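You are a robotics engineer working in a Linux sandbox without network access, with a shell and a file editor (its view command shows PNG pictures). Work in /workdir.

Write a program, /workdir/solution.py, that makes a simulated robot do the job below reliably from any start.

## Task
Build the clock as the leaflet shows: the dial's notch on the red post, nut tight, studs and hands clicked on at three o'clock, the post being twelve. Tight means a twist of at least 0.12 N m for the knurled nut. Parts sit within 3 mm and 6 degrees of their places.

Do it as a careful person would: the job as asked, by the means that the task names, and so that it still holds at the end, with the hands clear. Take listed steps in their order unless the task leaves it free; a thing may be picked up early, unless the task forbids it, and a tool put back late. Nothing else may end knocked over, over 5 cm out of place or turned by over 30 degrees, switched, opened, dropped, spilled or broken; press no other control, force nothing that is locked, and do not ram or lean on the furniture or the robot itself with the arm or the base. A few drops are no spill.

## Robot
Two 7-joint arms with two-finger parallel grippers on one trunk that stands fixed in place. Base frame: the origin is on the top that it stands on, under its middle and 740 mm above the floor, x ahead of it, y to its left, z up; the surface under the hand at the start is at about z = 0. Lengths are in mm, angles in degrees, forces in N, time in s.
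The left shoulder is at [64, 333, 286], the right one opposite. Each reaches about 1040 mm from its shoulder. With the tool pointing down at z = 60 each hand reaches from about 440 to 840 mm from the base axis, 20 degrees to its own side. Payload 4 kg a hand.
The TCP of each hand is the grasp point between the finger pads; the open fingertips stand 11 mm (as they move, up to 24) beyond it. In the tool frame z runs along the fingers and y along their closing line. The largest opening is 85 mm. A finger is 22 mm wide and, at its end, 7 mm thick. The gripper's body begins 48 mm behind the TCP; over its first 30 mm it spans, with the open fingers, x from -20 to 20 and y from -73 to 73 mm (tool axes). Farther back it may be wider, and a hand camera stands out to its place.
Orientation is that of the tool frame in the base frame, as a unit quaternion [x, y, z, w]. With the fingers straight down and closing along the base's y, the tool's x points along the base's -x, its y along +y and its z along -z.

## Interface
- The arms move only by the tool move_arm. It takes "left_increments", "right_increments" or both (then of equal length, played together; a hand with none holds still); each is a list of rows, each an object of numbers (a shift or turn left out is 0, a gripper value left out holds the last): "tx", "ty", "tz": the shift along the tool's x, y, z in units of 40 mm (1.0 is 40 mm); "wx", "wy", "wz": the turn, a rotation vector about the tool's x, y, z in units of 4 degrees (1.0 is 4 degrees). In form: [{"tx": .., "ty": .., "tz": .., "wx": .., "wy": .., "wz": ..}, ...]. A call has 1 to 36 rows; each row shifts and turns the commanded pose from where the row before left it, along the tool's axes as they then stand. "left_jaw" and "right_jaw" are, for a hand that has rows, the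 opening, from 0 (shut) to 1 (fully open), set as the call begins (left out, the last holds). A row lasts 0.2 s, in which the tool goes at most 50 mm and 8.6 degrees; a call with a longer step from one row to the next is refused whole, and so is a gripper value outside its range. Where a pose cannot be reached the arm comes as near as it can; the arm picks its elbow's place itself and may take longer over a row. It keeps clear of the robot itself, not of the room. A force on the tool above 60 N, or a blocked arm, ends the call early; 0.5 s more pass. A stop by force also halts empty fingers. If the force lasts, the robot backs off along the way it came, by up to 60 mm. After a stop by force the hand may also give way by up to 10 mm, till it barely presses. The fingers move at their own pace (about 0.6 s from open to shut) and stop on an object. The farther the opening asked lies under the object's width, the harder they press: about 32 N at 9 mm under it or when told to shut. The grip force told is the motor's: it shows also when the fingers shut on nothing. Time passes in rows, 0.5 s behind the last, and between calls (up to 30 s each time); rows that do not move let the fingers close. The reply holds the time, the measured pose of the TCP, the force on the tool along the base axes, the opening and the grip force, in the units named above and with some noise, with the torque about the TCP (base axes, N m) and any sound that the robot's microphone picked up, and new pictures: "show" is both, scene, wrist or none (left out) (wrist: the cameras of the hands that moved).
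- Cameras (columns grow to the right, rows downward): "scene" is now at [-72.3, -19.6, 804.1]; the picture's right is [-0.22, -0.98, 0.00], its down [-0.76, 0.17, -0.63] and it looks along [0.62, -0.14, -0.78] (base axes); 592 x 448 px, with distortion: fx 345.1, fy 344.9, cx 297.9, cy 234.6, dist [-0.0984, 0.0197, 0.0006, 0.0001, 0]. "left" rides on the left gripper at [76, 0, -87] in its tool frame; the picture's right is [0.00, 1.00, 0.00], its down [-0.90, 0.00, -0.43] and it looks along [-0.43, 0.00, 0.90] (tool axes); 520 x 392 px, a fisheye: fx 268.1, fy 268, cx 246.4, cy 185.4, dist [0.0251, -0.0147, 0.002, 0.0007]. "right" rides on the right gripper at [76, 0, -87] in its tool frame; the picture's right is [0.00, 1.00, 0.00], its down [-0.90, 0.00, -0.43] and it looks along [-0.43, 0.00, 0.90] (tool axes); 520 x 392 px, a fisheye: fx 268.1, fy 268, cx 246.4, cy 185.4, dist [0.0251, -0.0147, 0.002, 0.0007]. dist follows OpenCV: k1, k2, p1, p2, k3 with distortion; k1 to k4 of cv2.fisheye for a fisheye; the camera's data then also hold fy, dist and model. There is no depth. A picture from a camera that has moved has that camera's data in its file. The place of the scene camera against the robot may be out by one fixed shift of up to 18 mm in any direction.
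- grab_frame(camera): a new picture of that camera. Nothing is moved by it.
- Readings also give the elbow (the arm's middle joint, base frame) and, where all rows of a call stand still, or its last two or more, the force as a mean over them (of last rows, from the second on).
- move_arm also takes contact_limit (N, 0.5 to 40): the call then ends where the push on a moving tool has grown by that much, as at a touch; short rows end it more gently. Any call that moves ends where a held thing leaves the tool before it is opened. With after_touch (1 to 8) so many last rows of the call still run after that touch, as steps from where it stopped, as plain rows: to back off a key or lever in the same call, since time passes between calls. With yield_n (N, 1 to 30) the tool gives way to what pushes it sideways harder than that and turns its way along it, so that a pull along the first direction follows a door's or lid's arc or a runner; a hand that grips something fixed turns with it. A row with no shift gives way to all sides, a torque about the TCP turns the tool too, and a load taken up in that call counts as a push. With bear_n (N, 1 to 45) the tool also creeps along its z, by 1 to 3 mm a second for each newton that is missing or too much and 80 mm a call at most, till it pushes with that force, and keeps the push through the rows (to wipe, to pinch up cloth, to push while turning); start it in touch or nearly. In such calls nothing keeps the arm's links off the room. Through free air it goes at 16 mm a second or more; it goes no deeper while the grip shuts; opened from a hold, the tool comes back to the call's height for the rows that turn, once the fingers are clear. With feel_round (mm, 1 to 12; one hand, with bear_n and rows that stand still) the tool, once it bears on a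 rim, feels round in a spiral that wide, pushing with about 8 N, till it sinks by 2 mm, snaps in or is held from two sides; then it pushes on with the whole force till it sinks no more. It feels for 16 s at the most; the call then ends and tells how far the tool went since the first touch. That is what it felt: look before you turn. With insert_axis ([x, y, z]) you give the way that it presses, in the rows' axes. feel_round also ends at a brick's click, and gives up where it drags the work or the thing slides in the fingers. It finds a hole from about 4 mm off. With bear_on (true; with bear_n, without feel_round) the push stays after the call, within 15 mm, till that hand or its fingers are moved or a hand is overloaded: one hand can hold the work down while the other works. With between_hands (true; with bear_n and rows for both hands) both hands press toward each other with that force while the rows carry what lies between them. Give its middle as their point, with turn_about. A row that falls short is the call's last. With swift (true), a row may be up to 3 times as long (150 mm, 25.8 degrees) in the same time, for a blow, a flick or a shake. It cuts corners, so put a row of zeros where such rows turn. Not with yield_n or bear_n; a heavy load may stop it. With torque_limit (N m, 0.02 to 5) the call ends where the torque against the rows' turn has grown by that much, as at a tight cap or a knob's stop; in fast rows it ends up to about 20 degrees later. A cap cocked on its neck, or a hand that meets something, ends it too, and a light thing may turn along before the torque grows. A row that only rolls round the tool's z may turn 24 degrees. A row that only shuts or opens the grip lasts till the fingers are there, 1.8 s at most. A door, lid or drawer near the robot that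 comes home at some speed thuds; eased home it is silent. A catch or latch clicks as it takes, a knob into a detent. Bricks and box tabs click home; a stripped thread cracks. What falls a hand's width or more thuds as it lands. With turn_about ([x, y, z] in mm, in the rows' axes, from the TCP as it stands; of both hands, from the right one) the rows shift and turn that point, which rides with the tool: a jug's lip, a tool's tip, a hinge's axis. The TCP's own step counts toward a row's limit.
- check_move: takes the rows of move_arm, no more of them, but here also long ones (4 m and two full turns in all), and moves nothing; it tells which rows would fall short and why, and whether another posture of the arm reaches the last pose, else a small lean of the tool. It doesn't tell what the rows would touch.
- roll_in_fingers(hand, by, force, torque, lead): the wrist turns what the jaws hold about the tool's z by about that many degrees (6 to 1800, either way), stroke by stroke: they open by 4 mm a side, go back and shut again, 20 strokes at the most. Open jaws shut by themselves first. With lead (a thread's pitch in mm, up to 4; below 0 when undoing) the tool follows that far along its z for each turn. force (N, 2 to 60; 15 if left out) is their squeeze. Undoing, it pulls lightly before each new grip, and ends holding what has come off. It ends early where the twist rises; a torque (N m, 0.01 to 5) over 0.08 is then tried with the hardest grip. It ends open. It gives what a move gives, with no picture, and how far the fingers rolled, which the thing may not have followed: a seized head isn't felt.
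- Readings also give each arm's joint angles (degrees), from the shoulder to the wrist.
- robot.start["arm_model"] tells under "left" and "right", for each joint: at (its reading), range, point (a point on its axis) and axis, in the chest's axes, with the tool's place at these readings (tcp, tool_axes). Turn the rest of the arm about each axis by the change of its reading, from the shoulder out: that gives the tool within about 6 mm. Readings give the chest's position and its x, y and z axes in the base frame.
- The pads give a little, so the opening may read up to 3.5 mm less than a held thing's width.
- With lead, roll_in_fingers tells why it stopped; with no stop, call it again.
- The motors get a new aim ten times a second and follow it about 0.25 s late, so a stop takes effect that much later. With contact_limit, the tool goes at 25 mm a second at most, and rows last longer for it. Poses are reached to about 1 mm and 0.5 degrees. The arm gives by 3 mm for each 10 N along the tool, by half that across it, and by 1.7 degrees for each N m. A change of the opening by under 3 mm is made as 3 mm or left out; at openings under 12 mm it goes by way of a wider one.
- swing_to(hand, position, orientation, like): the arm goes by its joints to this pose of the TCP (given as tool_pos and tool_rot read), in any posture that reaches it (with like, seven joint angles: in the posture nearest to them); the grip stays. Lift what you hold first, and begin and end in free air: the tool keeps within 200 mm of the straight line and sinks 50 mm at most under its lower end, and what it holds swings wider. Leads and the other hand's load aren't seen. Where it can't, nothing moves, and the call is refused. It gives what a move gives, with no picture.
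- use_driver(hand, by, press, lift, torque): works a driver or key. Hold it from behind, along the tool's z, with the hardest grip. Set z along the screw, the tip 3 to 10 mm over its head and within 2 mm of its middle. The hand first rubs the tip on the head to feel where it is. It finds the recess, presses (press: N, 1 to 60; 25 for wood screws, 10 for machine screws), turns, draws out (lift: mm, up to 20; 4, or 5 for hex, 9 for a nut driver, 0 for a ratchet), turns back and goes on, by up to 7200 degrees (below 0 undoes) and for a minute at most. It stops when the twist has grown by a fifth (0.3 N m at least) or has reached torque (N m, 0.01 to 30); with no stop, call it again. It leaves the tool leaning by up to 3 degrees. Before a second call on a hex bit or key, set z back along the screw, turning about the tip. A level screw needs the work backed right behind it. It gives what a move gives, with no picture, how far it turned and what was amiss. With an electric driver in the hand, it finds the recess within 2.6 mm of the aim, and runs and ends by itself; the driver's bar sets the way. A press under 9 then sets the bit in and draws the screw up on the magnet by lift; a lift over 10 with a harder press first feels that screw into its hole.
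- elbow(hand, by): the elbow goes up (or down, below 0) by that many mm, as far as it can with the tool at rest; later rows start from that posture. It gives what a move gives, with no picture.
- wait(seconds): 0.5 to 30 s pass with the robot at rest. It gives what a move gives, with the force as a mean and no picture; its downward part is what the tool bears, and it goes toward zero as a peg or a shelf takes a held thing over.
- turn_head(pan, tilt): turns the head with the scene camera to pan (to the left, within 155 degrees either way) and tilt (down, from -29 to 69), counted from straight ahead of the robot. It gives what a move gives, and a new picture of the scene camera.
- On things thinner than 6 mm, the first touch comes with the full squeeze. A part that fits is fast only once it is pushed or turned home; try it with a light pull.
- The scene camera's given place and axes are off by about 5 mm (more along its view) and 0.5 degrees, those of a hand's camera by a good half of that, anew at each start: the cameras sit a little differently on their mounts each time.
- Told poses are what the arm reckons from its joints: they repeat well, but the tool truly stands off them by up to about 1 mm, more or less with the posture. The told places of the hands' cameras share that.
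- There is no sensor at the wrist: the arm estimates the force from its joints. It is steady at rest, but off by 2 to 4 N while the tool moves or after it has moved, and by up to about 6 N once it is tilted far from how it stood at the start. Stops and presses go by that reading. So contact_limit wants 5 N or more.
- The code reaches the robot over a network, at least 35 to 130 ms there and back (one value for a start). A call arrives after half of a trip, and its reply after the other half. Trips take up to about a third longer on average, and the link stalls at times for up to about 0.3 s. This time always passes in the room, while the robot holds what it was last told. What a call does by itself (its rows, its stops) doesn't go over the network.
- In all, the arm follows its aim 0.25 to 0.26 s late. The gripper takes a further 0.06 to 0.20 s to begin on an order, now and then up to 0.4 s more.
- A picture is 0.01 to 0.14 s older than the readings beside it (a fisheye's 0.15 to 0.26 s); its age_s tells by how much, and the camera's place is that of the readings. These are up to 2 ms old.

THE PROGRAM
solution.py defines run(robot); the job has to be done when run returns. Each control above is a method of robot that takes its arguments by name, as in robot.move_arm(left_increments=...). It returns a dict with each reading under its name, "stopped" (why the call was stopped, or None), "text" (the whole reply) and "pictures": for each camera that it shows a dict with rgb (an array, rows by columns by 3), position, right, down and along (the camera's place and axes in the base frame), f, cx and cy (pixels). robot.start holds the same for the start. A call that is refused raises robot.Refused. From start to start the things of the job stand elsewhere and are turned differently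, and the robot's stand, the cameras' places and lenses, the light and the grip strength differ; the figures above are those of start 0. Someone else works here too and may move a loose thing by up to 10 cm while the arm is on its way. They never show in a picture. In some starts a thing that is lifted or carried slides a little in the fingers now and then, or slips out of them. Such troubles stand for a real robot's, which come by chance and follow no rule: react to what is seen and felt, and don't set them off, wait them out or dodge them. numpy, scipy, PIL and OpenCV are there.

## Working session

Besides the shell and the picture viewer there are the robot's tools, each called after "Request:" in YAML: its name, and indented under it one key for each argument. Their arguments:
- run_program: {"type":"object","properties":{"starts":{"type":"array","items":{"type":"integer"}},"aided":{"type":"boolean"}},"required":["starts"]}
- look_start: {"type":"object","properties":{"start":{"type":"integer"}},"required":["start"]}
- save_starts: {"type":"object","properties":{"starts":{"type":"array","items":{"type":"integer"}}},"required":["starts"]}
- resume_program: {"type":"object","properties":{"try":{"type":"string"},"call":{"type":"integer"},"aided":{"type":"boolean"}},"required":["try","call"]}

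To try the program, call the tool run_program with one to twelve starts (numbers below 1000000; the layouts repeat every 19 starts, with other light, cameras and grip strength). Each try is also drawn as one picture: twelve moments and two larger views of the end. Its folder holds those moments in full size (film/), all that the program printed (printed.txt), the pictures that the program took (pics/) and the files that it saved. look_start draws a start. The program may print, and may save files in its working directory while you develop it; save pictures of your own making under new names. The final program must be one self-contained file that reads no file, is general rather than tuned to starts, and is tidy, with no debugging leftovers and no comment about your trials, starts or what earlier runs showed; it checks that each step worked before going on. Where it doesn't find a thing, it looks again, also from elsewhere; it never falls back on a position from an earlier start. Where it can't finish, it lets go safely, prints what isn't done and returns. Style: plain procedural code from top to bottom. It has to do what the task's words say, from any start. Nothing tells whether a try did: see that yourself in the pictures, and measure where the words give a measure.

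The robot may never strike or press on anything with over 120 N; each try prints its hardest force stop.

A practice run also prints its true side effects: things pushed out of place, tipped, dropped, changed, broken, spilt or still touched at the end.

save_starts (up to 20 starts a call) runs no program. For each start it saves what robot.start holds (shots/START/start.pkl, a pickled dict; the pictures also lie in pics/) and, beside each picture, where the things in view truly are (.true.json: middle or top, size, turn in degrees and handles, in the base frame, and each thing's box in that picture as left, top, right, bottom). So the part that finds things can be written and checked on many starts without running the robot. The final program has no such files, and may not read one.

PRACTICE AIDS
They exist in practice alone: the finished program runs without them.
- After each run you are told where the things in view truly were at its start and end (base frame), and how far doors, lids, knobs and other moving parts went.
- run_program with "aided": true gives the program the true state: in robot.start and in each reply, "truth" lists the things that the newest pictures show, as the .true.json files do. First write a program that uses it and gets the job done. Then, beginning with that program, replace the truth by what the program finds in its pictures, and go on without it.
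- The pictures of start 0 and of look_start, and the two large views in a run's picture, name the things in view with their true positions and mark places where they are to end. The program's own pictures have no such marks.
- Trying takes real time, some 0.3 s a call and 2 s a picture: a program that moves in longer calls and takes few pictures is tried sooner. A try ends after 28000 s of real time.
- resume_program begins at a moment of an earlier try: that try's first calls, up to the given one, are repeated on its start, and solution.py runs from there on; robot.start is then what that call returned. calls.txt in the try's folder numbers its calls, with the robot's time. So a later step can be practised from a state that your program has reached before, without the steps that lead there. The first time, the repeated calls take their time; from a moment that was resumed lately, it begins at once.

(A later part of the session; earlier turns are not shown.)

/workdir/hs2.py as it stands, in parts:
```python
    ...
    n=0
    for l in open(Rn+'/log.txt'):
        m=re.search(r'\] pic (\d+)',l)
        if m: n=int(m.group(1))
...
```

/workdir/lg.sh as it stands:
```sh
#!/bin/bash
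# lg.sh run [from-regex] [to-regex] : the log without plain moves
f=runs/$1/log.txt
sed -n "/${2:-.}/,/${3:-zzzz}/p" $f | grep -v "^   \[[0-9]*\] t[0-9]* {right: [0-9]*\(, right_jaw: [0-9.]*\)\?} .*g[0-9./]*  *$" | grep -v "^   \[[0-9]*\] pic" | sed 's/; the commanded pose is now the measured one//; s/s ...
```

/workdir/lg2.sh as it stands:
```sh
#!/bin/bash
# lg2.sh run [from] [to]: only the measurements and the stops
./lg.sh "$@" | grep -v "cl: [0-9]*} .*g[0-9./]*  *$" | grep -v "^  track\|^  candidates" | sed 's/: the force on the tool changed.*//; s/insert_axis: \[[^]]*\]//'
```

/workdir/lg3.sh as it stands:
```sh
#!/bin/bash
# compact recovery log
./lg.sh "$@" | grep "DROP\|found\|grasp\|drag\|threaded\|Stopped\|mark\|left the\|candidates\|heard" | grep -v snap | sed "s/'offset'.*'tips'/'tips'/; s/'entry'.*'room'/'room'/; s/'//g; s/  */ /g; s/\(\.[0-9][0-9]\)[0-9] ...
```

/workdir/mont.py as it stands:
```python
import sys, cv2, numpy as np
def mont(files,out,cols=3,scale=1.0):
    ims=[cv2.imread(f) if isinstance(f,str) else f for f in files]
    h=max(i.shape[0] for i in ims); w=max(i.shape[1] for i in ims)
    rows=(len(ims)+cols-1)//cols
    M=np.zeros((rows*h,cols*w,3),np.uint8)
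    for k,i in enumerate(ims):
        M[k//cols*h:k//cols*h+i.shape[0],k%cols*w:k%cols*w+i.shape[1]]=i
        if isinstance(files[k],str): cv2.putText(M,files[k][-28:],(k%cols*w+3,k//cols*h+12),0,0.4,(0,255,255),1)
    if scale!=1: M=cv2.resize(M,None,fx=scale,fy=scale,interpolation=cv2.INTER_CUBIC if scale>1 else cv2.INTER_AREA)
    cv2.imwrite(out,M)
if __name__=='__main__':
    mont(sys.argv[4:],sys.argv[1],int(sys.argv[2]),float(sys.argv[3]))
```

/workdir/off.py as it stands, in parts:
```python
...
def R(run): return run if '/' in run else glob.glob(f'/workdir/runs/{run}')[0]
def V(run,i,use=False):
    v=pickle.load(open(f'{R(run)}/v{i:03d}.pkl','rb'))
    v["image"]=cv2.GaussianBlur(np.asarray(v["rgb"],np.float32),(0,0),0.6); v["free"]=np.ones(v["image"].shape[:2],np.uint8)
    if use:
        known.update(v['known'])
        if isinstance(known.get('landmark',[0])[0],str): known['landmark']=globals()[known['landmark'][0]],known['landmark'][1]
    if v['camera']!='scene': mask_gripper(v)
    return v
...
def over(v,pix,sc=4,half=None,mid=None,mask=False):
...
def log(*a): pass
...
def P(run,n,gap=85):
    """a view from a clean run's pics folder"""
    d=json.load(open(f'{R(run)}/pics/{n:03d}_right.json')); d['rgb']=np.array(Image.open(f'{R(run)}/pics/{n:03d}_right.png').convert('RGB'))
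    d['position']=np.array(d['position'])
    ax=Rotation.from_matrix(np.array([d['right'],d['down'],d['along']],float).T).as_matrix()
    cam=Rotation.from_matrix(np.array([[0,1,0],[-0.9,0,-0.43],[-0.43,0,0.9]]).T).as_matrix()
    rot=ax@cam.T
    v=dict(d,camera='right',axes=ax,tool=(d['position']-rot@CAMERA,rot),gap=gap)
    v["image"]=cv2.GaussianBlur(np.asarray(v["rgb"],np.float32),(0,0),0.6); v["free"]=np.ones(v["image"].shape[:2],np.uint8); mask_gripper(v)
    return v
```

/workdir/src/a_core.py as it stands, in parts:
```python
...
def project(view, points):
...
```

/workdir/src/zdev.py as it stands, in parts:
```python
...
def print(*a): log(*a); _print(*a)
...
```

Request:
run_program:
  starts: [115,116,118,119,120,121,122,123,124,125]
  aided: true

```text
start 115: the program ran to its end; ended at 1117 s after 675 calls; force stops 0; side effects: none; picture: runs/051_start115/film.png
truly, at the start (base frame, mm): clock jig middle [618.0, -343.0, 38.0], turned 137.0 degrees; clock movement middle [368.0, -83.0, 30.0], turned -152.0 degrees; rubber washer middle [522.0, -108.0, 17.0], turned 135.0 degrees; poured dial middle [773.0, -521.0, 39.0], turned 100.0 degrees; brass washer middle [486.0, -72.0, 17.0], turned 135.0 degrees; knurled nut middle [551.0, -241.0, 10.0], turned -134.0 degrees; hour stud middle [552.0, -92.0, 13.0], turned -133.0 degrees; hour stud middle [498.0, -137.0, 13.0], turned -16.0 degrees; hour stud middle [404.0, -145.0, 13.0], turned 29.0 degrees; hour stud middle [392.0, -8.0, 7.0], turned -125.0 degrees; hour hand middle [442.0, -244.0, 21.0], turned 135.0 degrees; minute hand middle [396.0, -277.0, 21.0], turned 45.0 degrees; leaflet middle [446.0, -555.0, 133.0], turned 135.0 degrees; clock work board middle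 [629.0, -346.0, 18.0], turned 135.0 degrees
truly, at the end (base frame, mm): clock jig middle [618.0, -343.0, 38.0], turned 138.0 degrees; clock movement middle [621.0, -339.0, 60.0], turned 48.0 degrees; rubber washer middle [621.0, -339.0, 54.0], turned 94.0 degrees; poured dial middle [621.0, -338.0, 58.0], turned 138.0 degrees; brass washer middle [621.0, -339.0, 62.0], turned 70.0 degrees; knurled nut middle [621.0, -339.0, 66.0], turned -127.0 degrees; hour stud middle [575.0, -390.0, 62.0], turned -130.0 degrees; hour stud middle [672.0, -385.0, 62.0], turned -26.0 degrees; hour stud middle [668.0, -287.0, 62.0], turned -153.0 degrees; hour stud middle [570.0, -292.0, 62.0], turned -95.0 degrees; hour hand middle [611.0, -329.0, 74.0], turned 137.0 degrees; minute hand middle [605.0, -356.0, 81.0], turned 136.0 degrees; clock work board middle [630.0, -346.0, 18.0], turned 135.0 degrees; leaflet middle [446.0, -555.0, 133.0], turned 135.0 degrees
PLAN {'movement': ['high'], 'rubber washer': ['high'], 'brass washer': ['mid'], 'stud': ['dial'], 'hour hand': ['mid'], 'minute hand': ['high']}
all done

start 116: the program ran to its end; ended at 985 s after 572 calls; force stops 0; side effects: none; picture: runs/051_start116/film.png
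truly, at the start (base frame, mm): clock jig middle [591.0, -339.0, 38.0], turned 134.0 degrees; clock movement middle [660.0, -218.0, 30.0], turned 134.0 degrees; rubber washer middle [506.0, -80.0, 17.0], turned 134.0 degrees; poured dial middle [752.0, -496.0, 39.0], turned 99.0 degrees; brass washer middle [471.0, -44.0, 17.0], turned 134.0 degrees; knurled nut middle [501.0, -217.0, 10.0], turned -46.0 degrees; hour stud middle [540.0, -121.0, 13.0], turned 57.0 degrees; hour stud middle [446.0, -63.0, 13.0], turned -2.0 degrees; hour stud middle [476.0, -16.0, 13.0], turned 156.0 degrees; hour stud middle [364.0, -87.0, 13.0], turned -26.0 degrees; hour hand middle [425.0, -215.0, 21.0], turned 134.0 degrees; minute hand middle [379.0, -247.0, 21.0], turned 44.0 degrees; leaflet middle [473.0, -615.0, 133.0], turned 141.0 degrees; clock work board middle [611.0, -319.0, 18.0], turned 134.0 degrees
truly, at the end (base frame, mm): clock jig middle [591.0, -339.0, 38.0], turned 134.0 degrees; clock movement middle [595.0, -334.0, 60.0], turned -46.0 degrees; rubber washer middle [595.0, -334.0, 54.0], turned 81.0 degrees; poured dial middle [595.0, -335.0, 58.0], turned 135.0 degrees; brass washer middle [595.0, -335.0, 62.0], turned 13.0 degrees; knurled nut middle [595.0, -334.0, 66.0], turned -41.0 degrees; hour stud middle [546.0, -286.0, 62.0], turned -6.0 degrees; hour stud middle [643.0, -384.0, 62.0], turned 83.0 degrees; hour stud middle [546.0, -384.0, 62.0], turned 127.0 degrees; hour stud middle [643.0, -286.0, 62.0], turned 140.0 degrees; hour hand middle [585.0, -324.0, 74.0], turned 134.0 degrees; minute hand middle [488.0, -296.0, 19.0], turned 109.0 degrees; clock work board middle [611.0, -320.0, 18.0], turned 134.0 degrees
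PLAN {'rubber washer': ['low'], 'nut': ['mid'], 'minute hand': ['dial']}
Stopped: the minute hand is nowhere in sight ['movement', 'rubber washer', 'dial', 'brass washer', 'nut', 'studs', 'hour hand']

start 118: the program ran to its end; ended at 347 s after 235 calls; force stops 0; side effects: none; picture: runs/051_start118/film.png
truly, at the start (base frame, mm): clock jig middle [645.0, -473.0, 38.0], turned 135.0 degrees; clock movement middle [680.0, -310.0, 30.0], turned 43.0 degrees; rubber washer middle [557.0, -214.0, 17.0], turned 135.0 degrees; poured dial middle [808.0, -627.0, 39.0], turned 100.0 degrees; brass washer middle [521.0, -179.0, 17.0], turned 135.0 degrees; knurled nut middle [602.0, -361.0, 10.0], turned -148.0 degrees; hour stud middle [578.0, -267.0, 13.0], turned 80.0 degrees; hour stud middle [539.0, -174.0, 13.0], turned 161.0 degrees; hour stud middle [509.0, -224.0, 13.0], turned -88.0 degrees; hour stud middle [474.0, -177.0, 13.0], turned -171.0 degrees; hour hand middle [477.0, -351.0, 21.0], turned 135.0 degrees; minute hand middle [432.0, -383.0, 21.0], turned 45.0 degrees; leaflet middle [424.0, -640.0, 133.0], turned 140.0 degrees; clock work board middle [665.0, -453.0, 18.0], turned 135.0 degrees
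truly, at the end (base frame, mm): clock jig middle [645.0, -473.0, 38.0], turned 135.0 degrees; clock movement middle [649.0, -468.0, 60.0], turned -135.0 degrees; rubber washer middle [648.0, -468.0, 54.0], turned 108.0 degrees; poured dial middle [649.0, -467.0, 58.0], turned 135.0 degrees; brass washer middle [585.0, -273.0, 7.0], turned -26.0 degrees; knurled nut middle [602.0, -361.0, 10.0], turned -148.0 degrees; hour stud middle [580.0, -268.0, 12.0], turned 73.0 degrees; hour stud middle [557.0, -182.0, 12.0], turned 9.0 degrees; hour stud middle [509.0, -224.0, 13.0], turned -88.0 degrees; hour stud middle [475.0, -177.0, 13.0], turned -171.0 degrees; hour hand middle [477.0, -351.0, 21.0], turned 135.0 degrees; minute hand middle [432.0, -383.0, 21.0], turned 45.0 degrees; clock work board middle [665.0, -453.0, 18.0], turned 135.0 degrees; leaflet middle [424.0, -640.0, 133.0], turned 140.0 degrees
PLAN {'movement': ['high'], 'rubber washer': ['mid'], 'brass washer': ['high'], 'nut': ['high'], 'minute hand': ['high']}
Stopped: the brass washer is nowhere in sight ['movement', 'rubber washer', 'dial']

start 119: the program ran to its end; ended at 969 s after 545 calls; force stops 0; side effects: none; picture: runs/051_start119/film.png
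truly, at the start (base frame, mm): clock jig middle [653.0, -436.0, 38.0], turned -129.0 degrees; clock movement middle [718.0, -252.0, 30.0], turned 122.0 degrees; rubber washer middle [592.0, -179.0, 17.0], turned 135.0 degrees; poured dial middle [843.0, -592.0, 39.0], turned 100.0 degrees; brass washer middle [557.0, -143.0, 17.0], turned 135.0 degrees; knurled nut middle [614.0, -288.0, 10.0], turned -87.0 degrees; hour stud middle [511.0, -260.0, 13.0], turned 140.0 degrees; hour stud middle [622.0, -151.0, 13.0], turned 108.0 degrees; hour stud middle [486.0, -226.0, 13.0], turned -39.0 degrees; hour stud middle [527.0, -118.0, 13.0], turned 17.0 degrees; hour hand middle [513.0, -315.0, 21.0], turned 135.0 degrees; minute hand middle [467.0, -348.0, 21.0], turned 45.0 degrees; leaflet middle [514.0, -680.0, 133.0], turned 138.0 degrees
truly, at the end (base frame, mm): clock jig middle [653.0, -436.0, 38.0], turned -129.0 degrees; clock movement middle [648.0, -432.0, 60.0], turned 51.0 degrees; rubber washer middle [648.0, -433.0, 54.0], turned 17.0 degrees; poured dial middle [648.0, -433.0, 58.0], turned -128.0 degrees; brass washer middle [648.0, -432.0, 62.0], turned -16.0 degrees; knurled nut middle [648.0, -432.0, 66.0], turned -124.0 degrees; hour stud middle [691.0, -378.0, 62.0], turned -28.0 degrees; hour stud middle [702.0, -475.0, 62.0], turned -160.0 degrees; hour stud middle [605.0, -487.0, 62.0], turned -27.0 degrees; hour stud middle [594.0, -390.0, 62.0], turned -24.0 degrees; hour hand middle [639.0, -444.0, 74.0], turned -128.0 degrees; minute hand middle [667.0, -447.0, 81.0], turned -129.0 degrees; clock work board middle [700.0, -417.0, 18.0], turned 135.0 degrees; leaflet middle [514.0, -680.0, 133.0], turned 138.0 degrees
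PLAN {'movement': ['high'], 'hour hand': ['mid']}
all done

start 120: the program ran to its end; ended at 352 s after 236 calls; force stops 0; side effects: none; picture: runs/051_start120/film.png
truly, at the start (base frame, mm): clock jig middle [639.0, -385.0, 38.0], turned 135.0 degrees; clock movement middle [621.0, -164.0, 30.0], turned -171.0 degrees; rubber washer middle [549.0, -127.0, 17.0], turned 135.0 degrees; poured dial middle [803.0, -538.0, 39.0], turned 100.0 degrees; brass washer middle [513.0, -92.0, 17.0], turned 135.0 degrees; knurled nut middle [522.0, -245.0, 10.0], turned -86.0 degrees; hour stud middle [535.0, -188.0, 13.0], turned 91.0 degrees; hour stud middle [424.0, -190.0, 13.0], turned -129.0 degrees; hour stud middle [520.0, -153.0, 13.0], turned 124.0 degrees; hour stud middle [398.0, -114.0, 13.0], turned -101.0 degrees; hour hand middle [470.0, -264.0, 21.0], turned 135.0 degrees; minute hand middle [425.0, -297.0, 21.0], turned 45.0 degrees; leaflet middle [399.0, -553.0, 133.0], turned 135.0 degrees; clock work board middle [658.0, -365.0, 18.0], turned 135.0 degrees
truly, at the end (base frame, mm): clock jig middle [639.0, -385.0, 38.0], turned 135.0 degrees; clock movement middle [642.0, -381.0, 60.0], turned 45.0 degrees; rubber washer middle [642.0, -381.0, 54.0], turned 107.0 degrees; poured dial middle [642.0, -381.0, 58.0], turned 136.0 degrees; brass washer middle [527.0, -115.0, 13.0], turned 137.0 degrees; knurled nut middle [522.0, -245.0, 10.0], turned -86.0 degrees; hour stud middle [535.0, -188.0, 13.0], turned 91.0 degrees; hour stud middle [424.0, -190.0, 13.0], turned -129.0 degrees; hour stud middle [520.0, -153.0, 13.0], turned 124.0 degrees; hour stud middle [398.0, -114.0, 13.0], turned -101.0 degrees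; hour hand middle [470.0, -264.0, 21.0], turned 136.0 degrees; minute hand middle [425.0, -297.0, 21.0], turned 45.0 degrees; clock work board middle [659.0, -365.0, 18.0], turned 135.0 degrees; leaflet middle [399.0, -553.0, 133.0], turned 135.0 degrees
PLAN {'movement': ['high'], 'rubber washer': ['mid'], 'brass washer': ['low'], 'nut': ['mid']}
Stopped: the brass washer is nowhere in sight ['movement', 'rubber washer', 'dial']

start 121: the program ran to its end; ended at 779 s after 454 calls; force stops 0; side effects: none; picture: runs/051_start121/film.png
truly, at the start (base frame, mm): clock jig middle [707.0, -455.0, 38.0], turned 134.0 degrees; clock movement middle [423.0, -214.0, 30.0], turned 50.0 degrees; rubber washer middle [623.0, -195.0, 17.0], turned 134.0 degrees; poured dial middle [869.0, -612.0, 39.0], turned 99.0 degrees; brass washer middle [589.0, -159.0, 17.0], turned 134.0 degrees; hour stud middle [593.0, -272.0, 19.0], turned -46.0 degrees; hour stud middle [615.0, -151.0, 13.0], turned 163.0 degrees; hour stud middle [535.0, -247.0, 13.0], turned -64.0 degrees; hour stud middle [540.0, -105.0, 13.0], turned -38.0 degrees; hour hand middle [542.0, -331.0, 21.0], turned 134.0 degrees; minute hand middle [496.0, -362.0, 21.0], turned 44.0 degrees; leaflet middle [483.0, -651.0, 133.0], turned 140.0 degrees
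truly, at the end (base frame, mm): clock jig middle [708.0, -455.0, 38.0], turned 134.0 degrees; clock movement middle [711.0, -451.0, 60.0], turned -136.0 degrees; rubber washer middle [711.0, -451.0, 54.0], turned 14.0 degrees; poured dial middle [711.0, -451.0, 58.0], turned 135.0 degrees; brass washer middle [711.0, -452.0, 62.0], turned 5.0 degrees; knurled nut middle [711.0, -451.0, 66.0], turned 168.0 degrees; hour stud middle [663.0, -402.0, 62.0], turned -129.0 degrees; hour stud middle [662.0, -500.0, 62.0], turned 158.0 degrees; hour stud middle [760.0, -500.0, 62.0], turned -149.0 degrees; hour stud middle [760.0, -403.0, 62.0], turned -56.0 degrees; hour hand middle [701.0, -441.0, 74.0], turned 135.0 degrees; minute hand middle [695.0, -469.0, 81.0], turned 136.0 degrees; clock work board middle [728.0, -435.0, 18.0], turned 134.0 degrees; leaflet middle [483.0, -651.0, 133.0], turned 140.0 degrees
PLAN {'movement': ['mid'], 'nut': ['high'], 'minute hand': ['high']}
all done

start 122: the program ran to its end; ended at 962 s after 526 calls; force stops 0; side effects: none; picture: runs/051_start122/film.png
truly, at the start (base frame, mm): clock jig middle [680.0, -437.0, 38.0], turned 135.0 degrees; clock movement middle [393.0, -257.0, 30.0], turned 7.0 degrees; rubber washer middle [592.0, -179.0, 17.0], turned 135.0 degrees; poured dial middle [843.0, -592.0, 39.0], turned 100.0 degrees; brass washer middle [557.0, -143.0, 17.0], turned 135.0 degrees; knurled nut middle [614.0, -317.0, 10.0], turned -79.0 degrees; hour stud middle [652.0, -204.0, 13.0], turned -4.0 degrees; hour stud middle [530.0, -164.0, 13.0], turned 90.0 degrees; hour stud middle [549.0, -208.0, 13.0], turned 85.0 degrees; hour stud middle [494.0, -115.0, 13.0], turned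 152.0 degrees; hour hand middle [513.0, -315.0, 21.0], turned 135.0 degrees; minute hand middle [467.0, -348.0, 21.0], turned 45.0 degrees; leaflet middle [511.0, -624.0, 133.0], turned 139.0 degrees; clock work board middle [700.0, -417.0, 18.0], turned 135.0 degrees
truly, at the end (base frame, mm): clock jig middle [680.0, -437.0, 38.0], turned 135.0 degrees; clock movement middle [683.0, -433.0, 60.0], turned -135.0 degrees; rubber washer middle [684.0, -433.0, 54.0], turned 7.0 degrees; poured dial middle [683.0, -432.0, 58.0], turned 136.0 degrees; brass washer middle [683.0, -432.0, 62.0], turned 119.0 degrees; knurled nut middle [683.0, -433.0, 66.0], turned -134.0 degrees; hour stud middle [733.0, -480.0, 62.0], turned 91.0 degrees; hour stud middle [732.0, -383.0, 62.0], turned -95.0 degrees; hour stud middle [635.0, -481.0, 62.0], turned 92.0 degrees; hour stud middle [634.0, -384.0, 62.0], turned 48.0 degrees; hour hand middle [673.0, -423.0, 74.0], turned 135.0 degrees; minute hand middle [667.0, -451.0, 81.0], turned 137.0 degrees; clock work board middle [700.0, -417.0, 18.0], turned 135.0 degrees; leaflet middle [511.0, -624.0, 133.0], turned 139.0 degrees
PLAN {'movement': ['high'], 'brass washer': ['high'], 'nut': ['dial'], 'hour hand': ['high']}
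all done

start 123: the program ran to its end; ended at 641 s after 331 calls; force stops 0; side effects: none; picture: runs/051_start123/film.png
truly, at the start (base frame, mm): clock jig middle [680.0, -437.0, 38.0], turned 135.0 degrees; clock movement middle [705.0, -234.0, 30.0], turned -15.0 degrees; rubber washer middle [592.0, -179.0, 17.0], turned 135.0 degrees; poured dial middle [843.0, -592.0, 39.0], turned 100.0 degrees; knurled nut middle [622.0, -337.0, 10.0], turned -9.0 degrees; hour stud middle [557.0, -280.0, 13.0], turned -157.0 degrees; hour stud middle [518.0, -266.0, 13.0], turned -78.0 degrees; hour stud middle [535.0, -186.0, 13.0], turned 73.0 degrees; hour stud middle [467.0, -95.0, 7.0], turned 85.0 degrees; hour hand middle [513.0, -315.0, 21.0], turned 135.0 degrees; minute hand middle [467.0, -348.0, 21.0], turned 45.0 degrees; leaflet middle [496.0, -629.0, 133.0], turned 133.0 degrees
truly, at the end (base frame, mm): clock jig middle [680.0, -437.0, 38.0], turned 135.0 degrees; clock movement middle [684.0, -276.0, 30.0], turned 179.0 degrees; rubber washer middle [684.0, -276.0, 24.0], turned 59.0 degrees; poured dial middle [684.0, -276.0, 28.0], turned 179.0 degrees; knurled nut middle [684.0, -276.0, 36.0], turned -45.0 degrees; hour stud middle [557.0, -280.0, 13.0], turned -157.0 degrees; hour stud middle [615.0, -275.0, 32.0], turned -90.0 degrees; hour stud middle [535.0, -186.0, 13.0], turned 72.0 degrees; hour stud middle [467.0, -95.0, 7.0], turned 85.0 degrees; hour hand middle [513.0, -315.0, 21.0], turned 135.0 degrees; minute hand middle [467.0, -348.0, 21.0], turned 45.0 degrees; clock work board middle [700.0, -417.0, 18.0], turned 135.0 degrees; leaflet middle [496.0, -629.0, 133.0], turned 133.0 degrees
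PLAN {'brass washer': ['high'], 'nut': ['mid'], 'stud': ['high'], 'hour hand': ['dial']}
Stopped: the jig has gone out of sight ['movement', 'rubber washer', 'dial', 'brass washer', 'nut']

start 124: the program ran to its end; ended at 1104 s after 635 calls; force stops 0; side effects: none; picture: runs/051_start124/film.png
truly, at the start (base frame, mm): clock jig middle [604.0, -354.0, 38.0], turned 135.0 degrees; clock movement middle [336.0, -86.0, 30.0], turned 33.0 degrees; rubber washer middle [515.0, -96.0, 17.0], turned 135.0 degrees; poured dial middle [768.0, -508.0, 39.0], turned 100.0 degrees; brass washer middle [480.0, -61.0, 17.0], turned 135.0 degrees; knurled nut middle [520.0, -280.0, 10.0], turned 27.0 degrees; hour stud middle [505.0, -135.0, 13.0], turned -108.0 degrees; hour stud middle [421.0, -164.0, 13.0], turned -153.0 degrees; hour stud middle [497.0, -60.0, 13.0], turned -43.0 degrees; hour stud middle [453.0, -75.0, 13.0], turned 38.0 degrees; hour hand middle [437.0, -233.0, 21.0], turned 135.0 degrees; minute hand middle [391.0, -265.0, 21.0], turned 45.0 degrees; leaflet middle [375.0, -531.0, 133.0], turned 131.0 degrees; clock work board middle [624.0, -334.0, 18.0], turned 135.0 degrees
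truly, at the end (base frame, mm): clock jig middle [605.0, -354.0, 38.0], turned 135.0 degrees; clock movement middle [608.0, -350.0, 60.0], turned -135.0 degrees; rubber washer middle [609.0, -350.0, 54.0], turned 79.0 degrees; poured dial middle [608.0, -350.0, 58.0], turned 135.0 degrees; brass washer middle [608.0, -350.0, 62.0], turned 154.0 degrees; knurled nut middle [608.0, -350.0, 66.0], turned -17.0 degrees; hour stud middle [560.0, -399.0, 62.0], turned -45.0 degrees; hour stud middle [657.0, -399.0, 62.0], turned -57.0 degrees; hour stud middle [657.0, -301.0, 62.0], turned 152.0 degrees; hour stud middle [559.0, -302.0, 62.0], turned -56.0 degrees; hour hand middle [598.0, -340.0, 74.0], turned 136.0 degrees; minute hand middle [592.0, -367.0, 81.0], turned 135.0 degrees; clock work board middle [625.0, -334.0, 18.0], turned 135.0 degrees; leaflet middle [375.0, -531.0, 133.0], turned 131.0 degrees
PLAN {'rubber washer': ['high'], 'brass washer': ['high'], 'nut': ['dial'], 'stud': ['mid'], 'hour hand': ['dial'], 'minute hand': ['high']}
all done

start 125: the program ran to its end; ended at 888 s after 518 calls; force stops 0; side effects: none; picture: runs/051_start125/film.png
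truly, at the start (base frame, mm): clock jig middle [666.0, -414.0, 38.0], turned 135.0 degrees; clock movement middle [790.0, -312.0, 30.0], turned 176.0 degrees; rubber washer middle [581.0, -155.0, 17.0], turned 135.0 degrees; poured dial middle [828.0, -570.0, 39.0], turned 100.0 degrees; brass washer middle [546.0, -119.0, 17.0], turned 135.0 degrees; knurled nut middle [562.0, -262.0, 10.0], turned -60.0 degrees; hour stud middle [533.0, -269.0, 13.0], turned -50.0 degrees; hour stud middle [503.0, -237.0, 13.0], turned -11.0 degrees; hour stud middle [520.0, -125.0, 13.0], turned 20.0 degrees; hour stud middle [456.0, -209.0, 13.0], turned -128.0 degrees; hour hand middle [500.0, -291.0, 21.0], turned 135.0 degrees; minute hand middle [454.0, -323.0, 21.0], turned 45.0 degrees; leaflet middle [502.0, -636.0, 133.0], turned 130.0 degrees; clock work board middle [687.0, -394.0, 18.0], turned 135.0 degrees
truly, at the end (base frame, mm): clock jig middle [667.0, -414.0, 38.0], turned 135.0 degrees; clock movement middle [671.0, -411.0, 60.0], turned -45.0 degrees; rubber washer middle [671.0, -410.0, 54.0], turned 24.0 degrees; poured dial middle [671.0, -410.0, 58.0], turned 135.0 degrees; brass washer middle [671.0, -410.0, 62.0], turned -9.0 degrees; knurled nut middle [671.0, -411.0, 66.0], turned -98.0 degrees; hour stud middle [622.0, -459.0, 62.0], turned -39.0 degrees; hour stud middle [719.0, -459.0, 62.0], turned -34.0 degrees; hour stud middle [622.0, -361.0, 62.0], turned -76.0 degrees; hour stud middle [719.0, -361.0, 62.0], turned 50.0 degrees; hour hand middle [661.0, -400.0, 74.0], turned 135.0 degrees; minute hand middle [653.0, -427.0, 81.0], turned 133.0 degrees; clock work board middle [687.0, -394.0, 18.0], turned 135.0 degrees; leaflet middle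 [502.0, -636.0, 133.0], turned 130.0 degrees
PLAN {'nut': ['mid'], 'minute hand': ['high']}
all done
```

```bash
cd /workdir; W=185 ./lg2.sh 051_start123 "mark nut" | head -50; grep -o "pic [0-9]*:\|hour stud [^;]*" runs/051_start123/truth.txt | paste -s | sed 's/pic /\npic /g; s/hour stud//g; s/\.0//g' | tail -22 | cut -c1-170
```

```text
== mark nut call 246
  found pin-up stud [ 516.3  -267.02    4.25    0.  ] 0.7678571428571429
  grasp ({'lean': 0, 'yaw': 220.0, 'offset': [-7.0, 0.0, 25.8], 'tips': 1.5, 'entry': [-0.0, -0.0, 0.0], 'squeeze': 9, 'room': 7.8, 'opening': 22}, np.float64(-140.0))
  last look [0.86 0.8  0.   0.   0.   0.  ] 0.42857142857142855
  free spot 109.05 [130. -95.  13.] -270.0
  found lying stud [ 673.47 -257.07    5.98   97.02] 0.6774193548387096
  grasp ({'lean': 0, 'yaw': 0.0, 'offset': [-7.0, 0.0, 25.8], 'tips': 1.5, 'entry': [-0.0, 0.0, 0.0], 'squeeze': 9, 'room': 41.2, 'opening': 22}, np.float64(-262.9759051205953))
  last look [0.15 0.9  0.   1.78 0.   0.  ] 0.41935483870967744
  in hand stud [0.17 0.  ] 0.5 true -0.3243775353794382
   [285] t570 {right: 3, cl: 5} p[631.5, -369.0, 78.4] e[0.5 0.5 3.4] F[-1.7, -0.4, 1.8] g11.6/22.3 STOP3
  lowered to [0.37 0.26 5.58]
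   [286] t577 {right: 4, bear_n: 9, feel_round: 2.5, } p[630.3, -366.1, 73.1] e[-1.2  2.9 -5.3] F[-3.5, 0.6
  felt to [-0.83  3.16  0.28]
  stood at [-0.83  3.16  0.28]
  found stud [ 633.5  -385.61   61.7     0.  ] 0.8035714285714286
  grasp ({'lean': 0, 'yaw': 140.0, 'offset': [0.0, 0.0, 25.8], 'tips': 1.5, 'entry': [-0.0, 0.0, 0.0], 'squeeze': 9, 'room': 50.0, 'opening': 22}, np.float64(-220.0))
  last look [0.15 0.38 0.   0.   0.   0.  ] 0.6428571428571429
   [300] t596 {right: 3} p[634.5, -384.8, 84.6] e[1.  0.  3.9] F[-0.5, 1.1, 7.0] g12.0/20.4  {'heard': 'snap'}
DROP stud high (array([69., 22., 62.]), [634.0, -385.0, 62.0], 0)
  found stud [ 633.14 -386.36   59.65    0.  ] 0.75
  grasp ({'lean': 0, 'yaw': 200.0, 'offset': [0.0, 0.0, 25.8], 'tips': 1.5, 'entry': [-0.0, -0.0, 0.0], 'squeeze': 9, 'room': 35.9, 'opening': 22}, np.float64(-160.0))
  last look [-0.2   0.19  0.    0.    0.    0.  ] 0.4642857142857143
  in hand stud [-1.73  0.  ] 0.2857142857142857 true -1.1770477084755273
Stopped: the jig has gone out of sight ['movement', 'rubber washer', 'dial', 'brass washer', 'nut']
   [328] t635 {right: 23, cl: 6} p[614.3, -275.9, 56.9] e[ 0.   0.7 41.9] F[0.2, -0.4, -0.1] g12.0/21.7 STOP16
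pic 58:	 [557, -280, 13] y-157 t0	 [518, -266, 13] y-78 t180	 [535, -186, 13] y72 t0	 [467, -95, 7] y85 t0	
pic 59:	 [557, -280, 13] y-157 t0	 [518, -266, 13] y-78 t180	 [535, -186, 13] y72 t0	 [467, -95, 7] y85 t0	
pic 60:	 [557, -280, 13] y-157 t0	 [518, -266, 13] y-78 t180	 [535, -186, 13] y72 t0	 [467, -95, 7] y85 t0	
pic 61:	 [557, -280, 13] y-157 t0	 [518, -266, 13] y-78 t180	 [535, -186, 13] y72 t0	 [467, -95, 7] y85 t0	
pic 62:	 [557, -280, 13] y-157 t0	 [575, -245, 151] y-73 t180	 [535, -186, 13] y72 t0	 [467, -95, 7] y85 t0	
pic 63:	 [557, -280, 13] y-157 t0	 [674, -254, 12] y-173 t90	 [535, -186, 13] y72 t0	 [467, -95, 7] y85 t0	
pic 64:	 [557, -280, 13] y-157 t0	 [674, -254, 12] y-173 t90	 [535, -186, 13] y72 t0	 [467, -95, 7] y85 t0	
pic 65:	 [557, -280, 13] y-157 t0	 [674, -254, 12] y-173 t90	 [535, -186, 13] y72 t0	 [467, -95, 7] y85 t0	
pic 66:	 [557, -280, 13] y-157 t0	 [634, -386, 87] y-134 t5	 [535, -186, 13] y72 t0	 [467, -95, 7] y85 t0	
pic 67:	 [557, -280, 13] y-157 t0	 [635, -385, 64] y-132 t0	 [535, -186, 13] y72 t0	 [467, -95, 7] y85 t0	
pic 68:	 [557, -280, 13] y-157 t0	 [635, -385, 64] y-132 t0	 [535, -186, 13] y72 t0	 [467, -95, 7] y85 t0	
pic 69:	 [557, -280, 13] y-157 t0	 [635, -385, 64] y-132 t0	 [535, -186, 13] y72 t0	 [467, -95, 7] y85 t0	
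pic 70:	 [557, -280, 13] y-157 t0	 [634, -385, 62] y-133 t0	 [535, -186, 13] y72 t0	 [467, -95, 7] y85 t0	
pic 71:	 [557, -280, 13] y-157 t0	 [634, -385, 62] y-133 t0	 [535, -186, 13] y72 t0	 [467, -95, 7] y85 t0	
pic 72:	 [557, -280, 13] y-157 t0	 [634, -385, 62] y-133 t0	 [535, -186, 13] y72 t0	 [467, -95, 7] y85 t0	
pic 73:	 [557, -280, 13] y-157 t0	 [634, -385, 62] y-133 t0	 [535, -186, 13] y72 t0	 [467, -95, 7] y85 t0	
pic 74:	 [557, -280, 13] y-157 t0	 [634, -385, 62] y-133 t0	 [535, -186, 13] y72 t0	 [467, -95, 7] y85 t0	
pic 75:	 [557, -280, 13] y-157 t0	 [565, -315, 101] y-89 t9	 [535, -186, 13] y72 t0	 [467, -95, 7] y85 t0	
pic 76:	 [557, -280, 13] y-157 t0	 [636, -484, 100] y-106 t9	 [535, -186, 13] y72 t0	 [467, -95, 7] y85 t0	
pic 77:	 [557, -280, 13] y-157 t0	 [640, -427, 235] y-160 t9	 [535, -186, 13] y72 t0	 [467, -95, 7] y85 t0	
pic 78:	 [557, -280, 13] y-157 t0	 [677, -391, 235] y129 t9	 [535, -186, 13] y72 t0	 [467, -95, 7] y85 t0	
pic 79:	 [557, -280, 13] y-157 t0	 [662, -474, 235] y-91 t9	 [535, -186, 13] y72 t0	 [467, -95, 7] y85 t0
```

```bash
cd /workdir; W=140 ./lg3.sh 051_start116 "mark hour_hand" | head -20; echo;  W=140 ./lg3.sh 051_start118 "mark dial" | grep -v candid| head -32; echo;  W=140 ./lg3.sh 051_start120 "mark dial" | grep -v candid | head -20
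```

```text
== mark hour_hand call 514
 candidates minute hand [(0.12, [189.0, 121.0, 10.0]), (0.1, [44.0, 104.0, 10.0]), (0.08, [229.0, 122.0, 10.0]), (0.05, [261.0, -33.0, 10.0
 found minute hand [ 395.05 -264.74 16.34 133.86 0. -1.39] 0.87
 grasp ({lean: 0, yaw: 0.0, tips: -1.5, room: 50.0, opening:
DROP minute hand dial (array([102., 71., 19.]), [488.0, -296.0, 19.0], 90)
 candidates minute hand [(0.07, [115.0, 60.0, 10.0]), (0.05, [-23.0, 45.0, 61.0]), (0.05, [65.0, 78.0, 61.0]), (0.04, [140.0, 44.0, 10.0]),
 found hour hand [ 571.93 -372.83 46.48 2.82 0. -18.55] 0.36
 found minute hand [ 481.7 -276.89 4.96 288.85 0. -18.07] 0.32
 candidates minute hand [(0.05, [312.0, -33.0, 10.0]), (0.05, [279.0, -34.0, 10.0]), (0.05, [215.0, -32.0, 10.0]), (0.04, [82.0, -50.0, 10.
 candidates minute hand [(0.08, [49.0, 69.0, 10.0]), (0.04, [81.0, 100.0, 10.0]), (0.04, [256.0, -2.0, 10.0]), (0.04, [82.0, 63.0, 10.0]), 
 found hour hand [ 539.16 -329.74 31.88 44.63 0. 0.34] 0.26
 candidates minute hand [(0.06, [138.0, 50.0, 10.0]), (0.05, [110.0, 68.0, 10.0]), (0.04, [81.0, -18.0, 10.0]), (0.04, [41.0, -54.0, 10.0])
 found minute hand [ 480.11 -273.18 4.09 288.44 0. -14.31] 0.30
 found minute hand [ 478.76 -276.74 -1.66 292.98 0. -24.97] 0.25
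 candidates minute hand [(0.07, [118.0, 61.0, 10.0])]
 candidates minute hand [(0.05, [247.0, -84.0, 10.0]), (0.04, [282.0, -83.0, 10.0]), (0.04, [220.0, -31.0, 10.0]), (0.04, [254.0, -31.0, 10
 candidates minute hand [(0.04, [-14.0, -59.0, 10.0]), (0.04, [-67.0, -3.0, 10.0]), (0.03, [16.0, -68.0, 10.0])]
 candidates minute hand [(0.07, [117.0, 59.0, 10.0]), (0.05, [59.0, 21.0, 61.0]), (0.05, [146.0, 47.0, 10.0]), (0.05, [-24.0, 45.0, 61.0]),
 found minute hand [ 593.94 -335.62 70.09 133.32 0. -0.57] 0.39
Stopped: the minute hand is nowhere in sight [movement, rubber washer, dial, brass washer, nut, studs, hour hand]

== mark dial call 149
 found nut [ 602.35 -360.89 7.83 0. ] 0.75
 found brass washer [ 522.18 -178.13 15.45 0. ] 0.66
 grasp ({lean: 0, yaw: 140.0, tips: -3, room: 2.2, opening: 
DROP brass washer high (array([160., -46., 7.]), [585.0, -306.0, 7.0], 0)
 found brass washer [ 584.9 -306.2 4.11 0. ] 0.96
 grasp ({lean: -61, yaw: 100.0, tips: 0, room: 2.1, open
 [183] t277 {right: 3, right_jaw: 0.16} p[583.5, -292.8, 27.1] e[0.8 0. 2. ] F[3.6, -1.6, 3.3] g14.0/0.2 STOP3: the held thing left the t
 found brass washer [ 586. -272.45 4.36 0. ] 0.80
 grasp ({lean: -61, yaw: 130.0, tips: 0, room: 0.7, ope
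 drag [ 31.82 -31.82 0. ] 16.25 216.24
 found stud [ 582.08 -269.05 7.79 0. ] 0.64
 found nut [ 602.59 -361.31 8. 0. ] 0.94
 found stud [ 509.21 -223.69 8.71 0. ] 0.67
 found lying stud [ 558.39 -184.77 5.74 99.49] 0.67
 found lying stud [ 592.13 -522.07 59.93 232.17] 0.46
Stopped: the brass washer is nowhere in sight [movement, rubber washer, dial]

== mark dial call 174
 found nut [ 522. -245.62 6.01 0. ] 0.75
 found brass washer [512.55 -93.02 13.8 0. ] 0.85
 grasp ({lean: 0, yaw: 320.0, tips: -3, room: 2.3, opening: 
DROP brass washer low (array([269., -86., 13.]), [527.0, -115.0, 13.0], 57)
 found lying stud [ 533.39 -189.63 9.34 51.03] 0.54
 found nut [ 521.85 -245.68 6.87 0. ] 0.76
 found lying stud [ 422.63 -189.8 10.54 332.35] 0.40
 found lying stud [ 398.5 -114.17 9.56 236.12] 0.54
 found lying stud [ 520.99 -152.16 8.52 221.17] 0.54
 found lying stud [ 584.66 -437.61 58.2 233.82] 0.45
Stopped: the brass washer is nowhere in sight [movement, rubber washer, dial]
```

```bash
cd /workdir; sed -n '/DROP brass/,/drag/p' runs/051_start118/log.txt | cut -c1-170 | sed -n '8,24p'; python - <<'E'
from off import *
import re
ims=[]
for r,c,after in (('051_start116',[488,-296,15],'DROP minute'),('051_start118',[585,-273,7],'drag [ 31.82'),('051_start120',[527,-115,13],'DROP brass')):
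    s=open(R(r)+'/log.txt').read(); s=s[s.rindex(after):]
    ns=[int(x) for x in re.findall(r'\] pic (\d+)',s)]
    sel=[]
    for n in ns:
        v=V(r,n,True); p=project(v,np.array([c],float))[0]
        if 20<p[0]<500 and 20<p[1]<370 and v['free'][int(p[1]),int(p[0])]: sel.append((np.linalg.norm(v['position']-c),n))
    sel=sorted(sel)[:2]+[sel[0]]; print(r,sel)
    ims.append(np.hstack([over(V(r,n,True),project(V(r,n,True),np.array([c],float)),sc=3 if '116' in r else 6,half=70 if '116' in r else 35) for _,n in sel]))
cv2.imwrite('v/a.png',np.vstack(ims))
E
```

```text
   [176] pic 47 right ['close_views', 'find']
  found brass washer [ 584.9  -306.2     4.11    0.  ] 0.9642857142857143
  grasp ({'lean': -61, 'yaw': 100.0, 'offset': [-11.9, 0.0, 22.6], 'tips': 0, 'entry': [0.0, -0.0, -0.0], 'squeeze': 2.1, 'room': 2.1, 'opening': 26}, np.float64(-260.0))
   [177] t270 {right: 28, right_jaw: 0.31} p[583.4, -292.8, 59.7] e[ 0.9 -0.4  0.3] F[2.8, -0.8, 3.5] g26.4/0.1  
   [178] pic 48 right ['pick_up', 'take']
  last look [ 0.26 -0.62  0.    0.    0.    0.  ] 0.7
   [179] t271 {right: 1} p[582.2, -292.5, 44.2] e[-0.4  0.2 -0.2] F[2.7, -0.7, 2.5] g26.4/0.1  
   [180] t272 {right: 3, cl: 6} p[582.9, -292.8, 37.2] e[ 0.   0.1 -0.3] F[2.8, -1.3, 3.1] g26.4/0.0  
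   [181] t274 {right: 3, cl: 6} p[583.2, -292.7, 30.9] e[0.5 0.1 0.3] F[3.0, -1.4, 2.7] g26.4/0.1  
   [182] t276 {right: 7, cl: 5} p[583.2, -292.4, 27.0] e[0.5 0.4 1.9] F[3.2, -0.3, 7.1] g26.4/0.5  
   [183] t277 {right: 3, right_jaw: 0.16} p[583.5, -292.8, 27.1] e[0.8 0.  2. ] F[3.6, -1.6, 3.3] g14.0/0.2 stopped in row 3 (right hand): the held thing left the tool; t
   [184] t279 {right: 3, right_jaw: 0.31} p[583.5, -292.8, 27.1] e[0. 0. 0.] F[3.7, -1.8, 2.3] g25.6/0.0  
   [185] t280 {right: 5} p[583.5, -292.9, 61.4] e[ 0.  -0.1  0.3] F[2.9, -0.8, 0.9] g26.0/0.1  
   [186] t287 {right: 32, right_jaw: 1.0} p[583.8, -293.1, 189.2] e[ 0.3 -0.3 -0.8] F[-0.6, 0.6, -1.2] g85.2/0.1  
   [187] pic 49 right ['look_out', 'guesses']
  candidates brass washer [(0.25, [109.0, -19.0, 10.0]), (0.2, [183.0, -71.0, 10.0]), (0.08, [332.0, -59.0, 10.0]), (0.06, [273.0, -50.0, 10.0]), (0.04, [268.0, -110.0, 1
   [188] t290 {right: 7, right_jaw: 1.0} p[568.4, -346.3, 119.7] e[-0.4 -0.5 -0.3] F[-1.2, 0.6, 2.0] g85.2/0.2  
051_start116 [(np.float64(192.02682104331157), 128), (np.float64(192.1793433228452), 137), (np.float64(291.3786539882426), 125)]
051_start118 [(np.float64(188.86677844448982), 57), (np.float64(188.9445156653138), 64), (np.float64(278.5109154054828), 52)]
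051_start120 [(np.float64(165.0634423486921), 64), (np.float64(195.9996683670664), 60), (np.float64(273.50080438638565), 51)]
```

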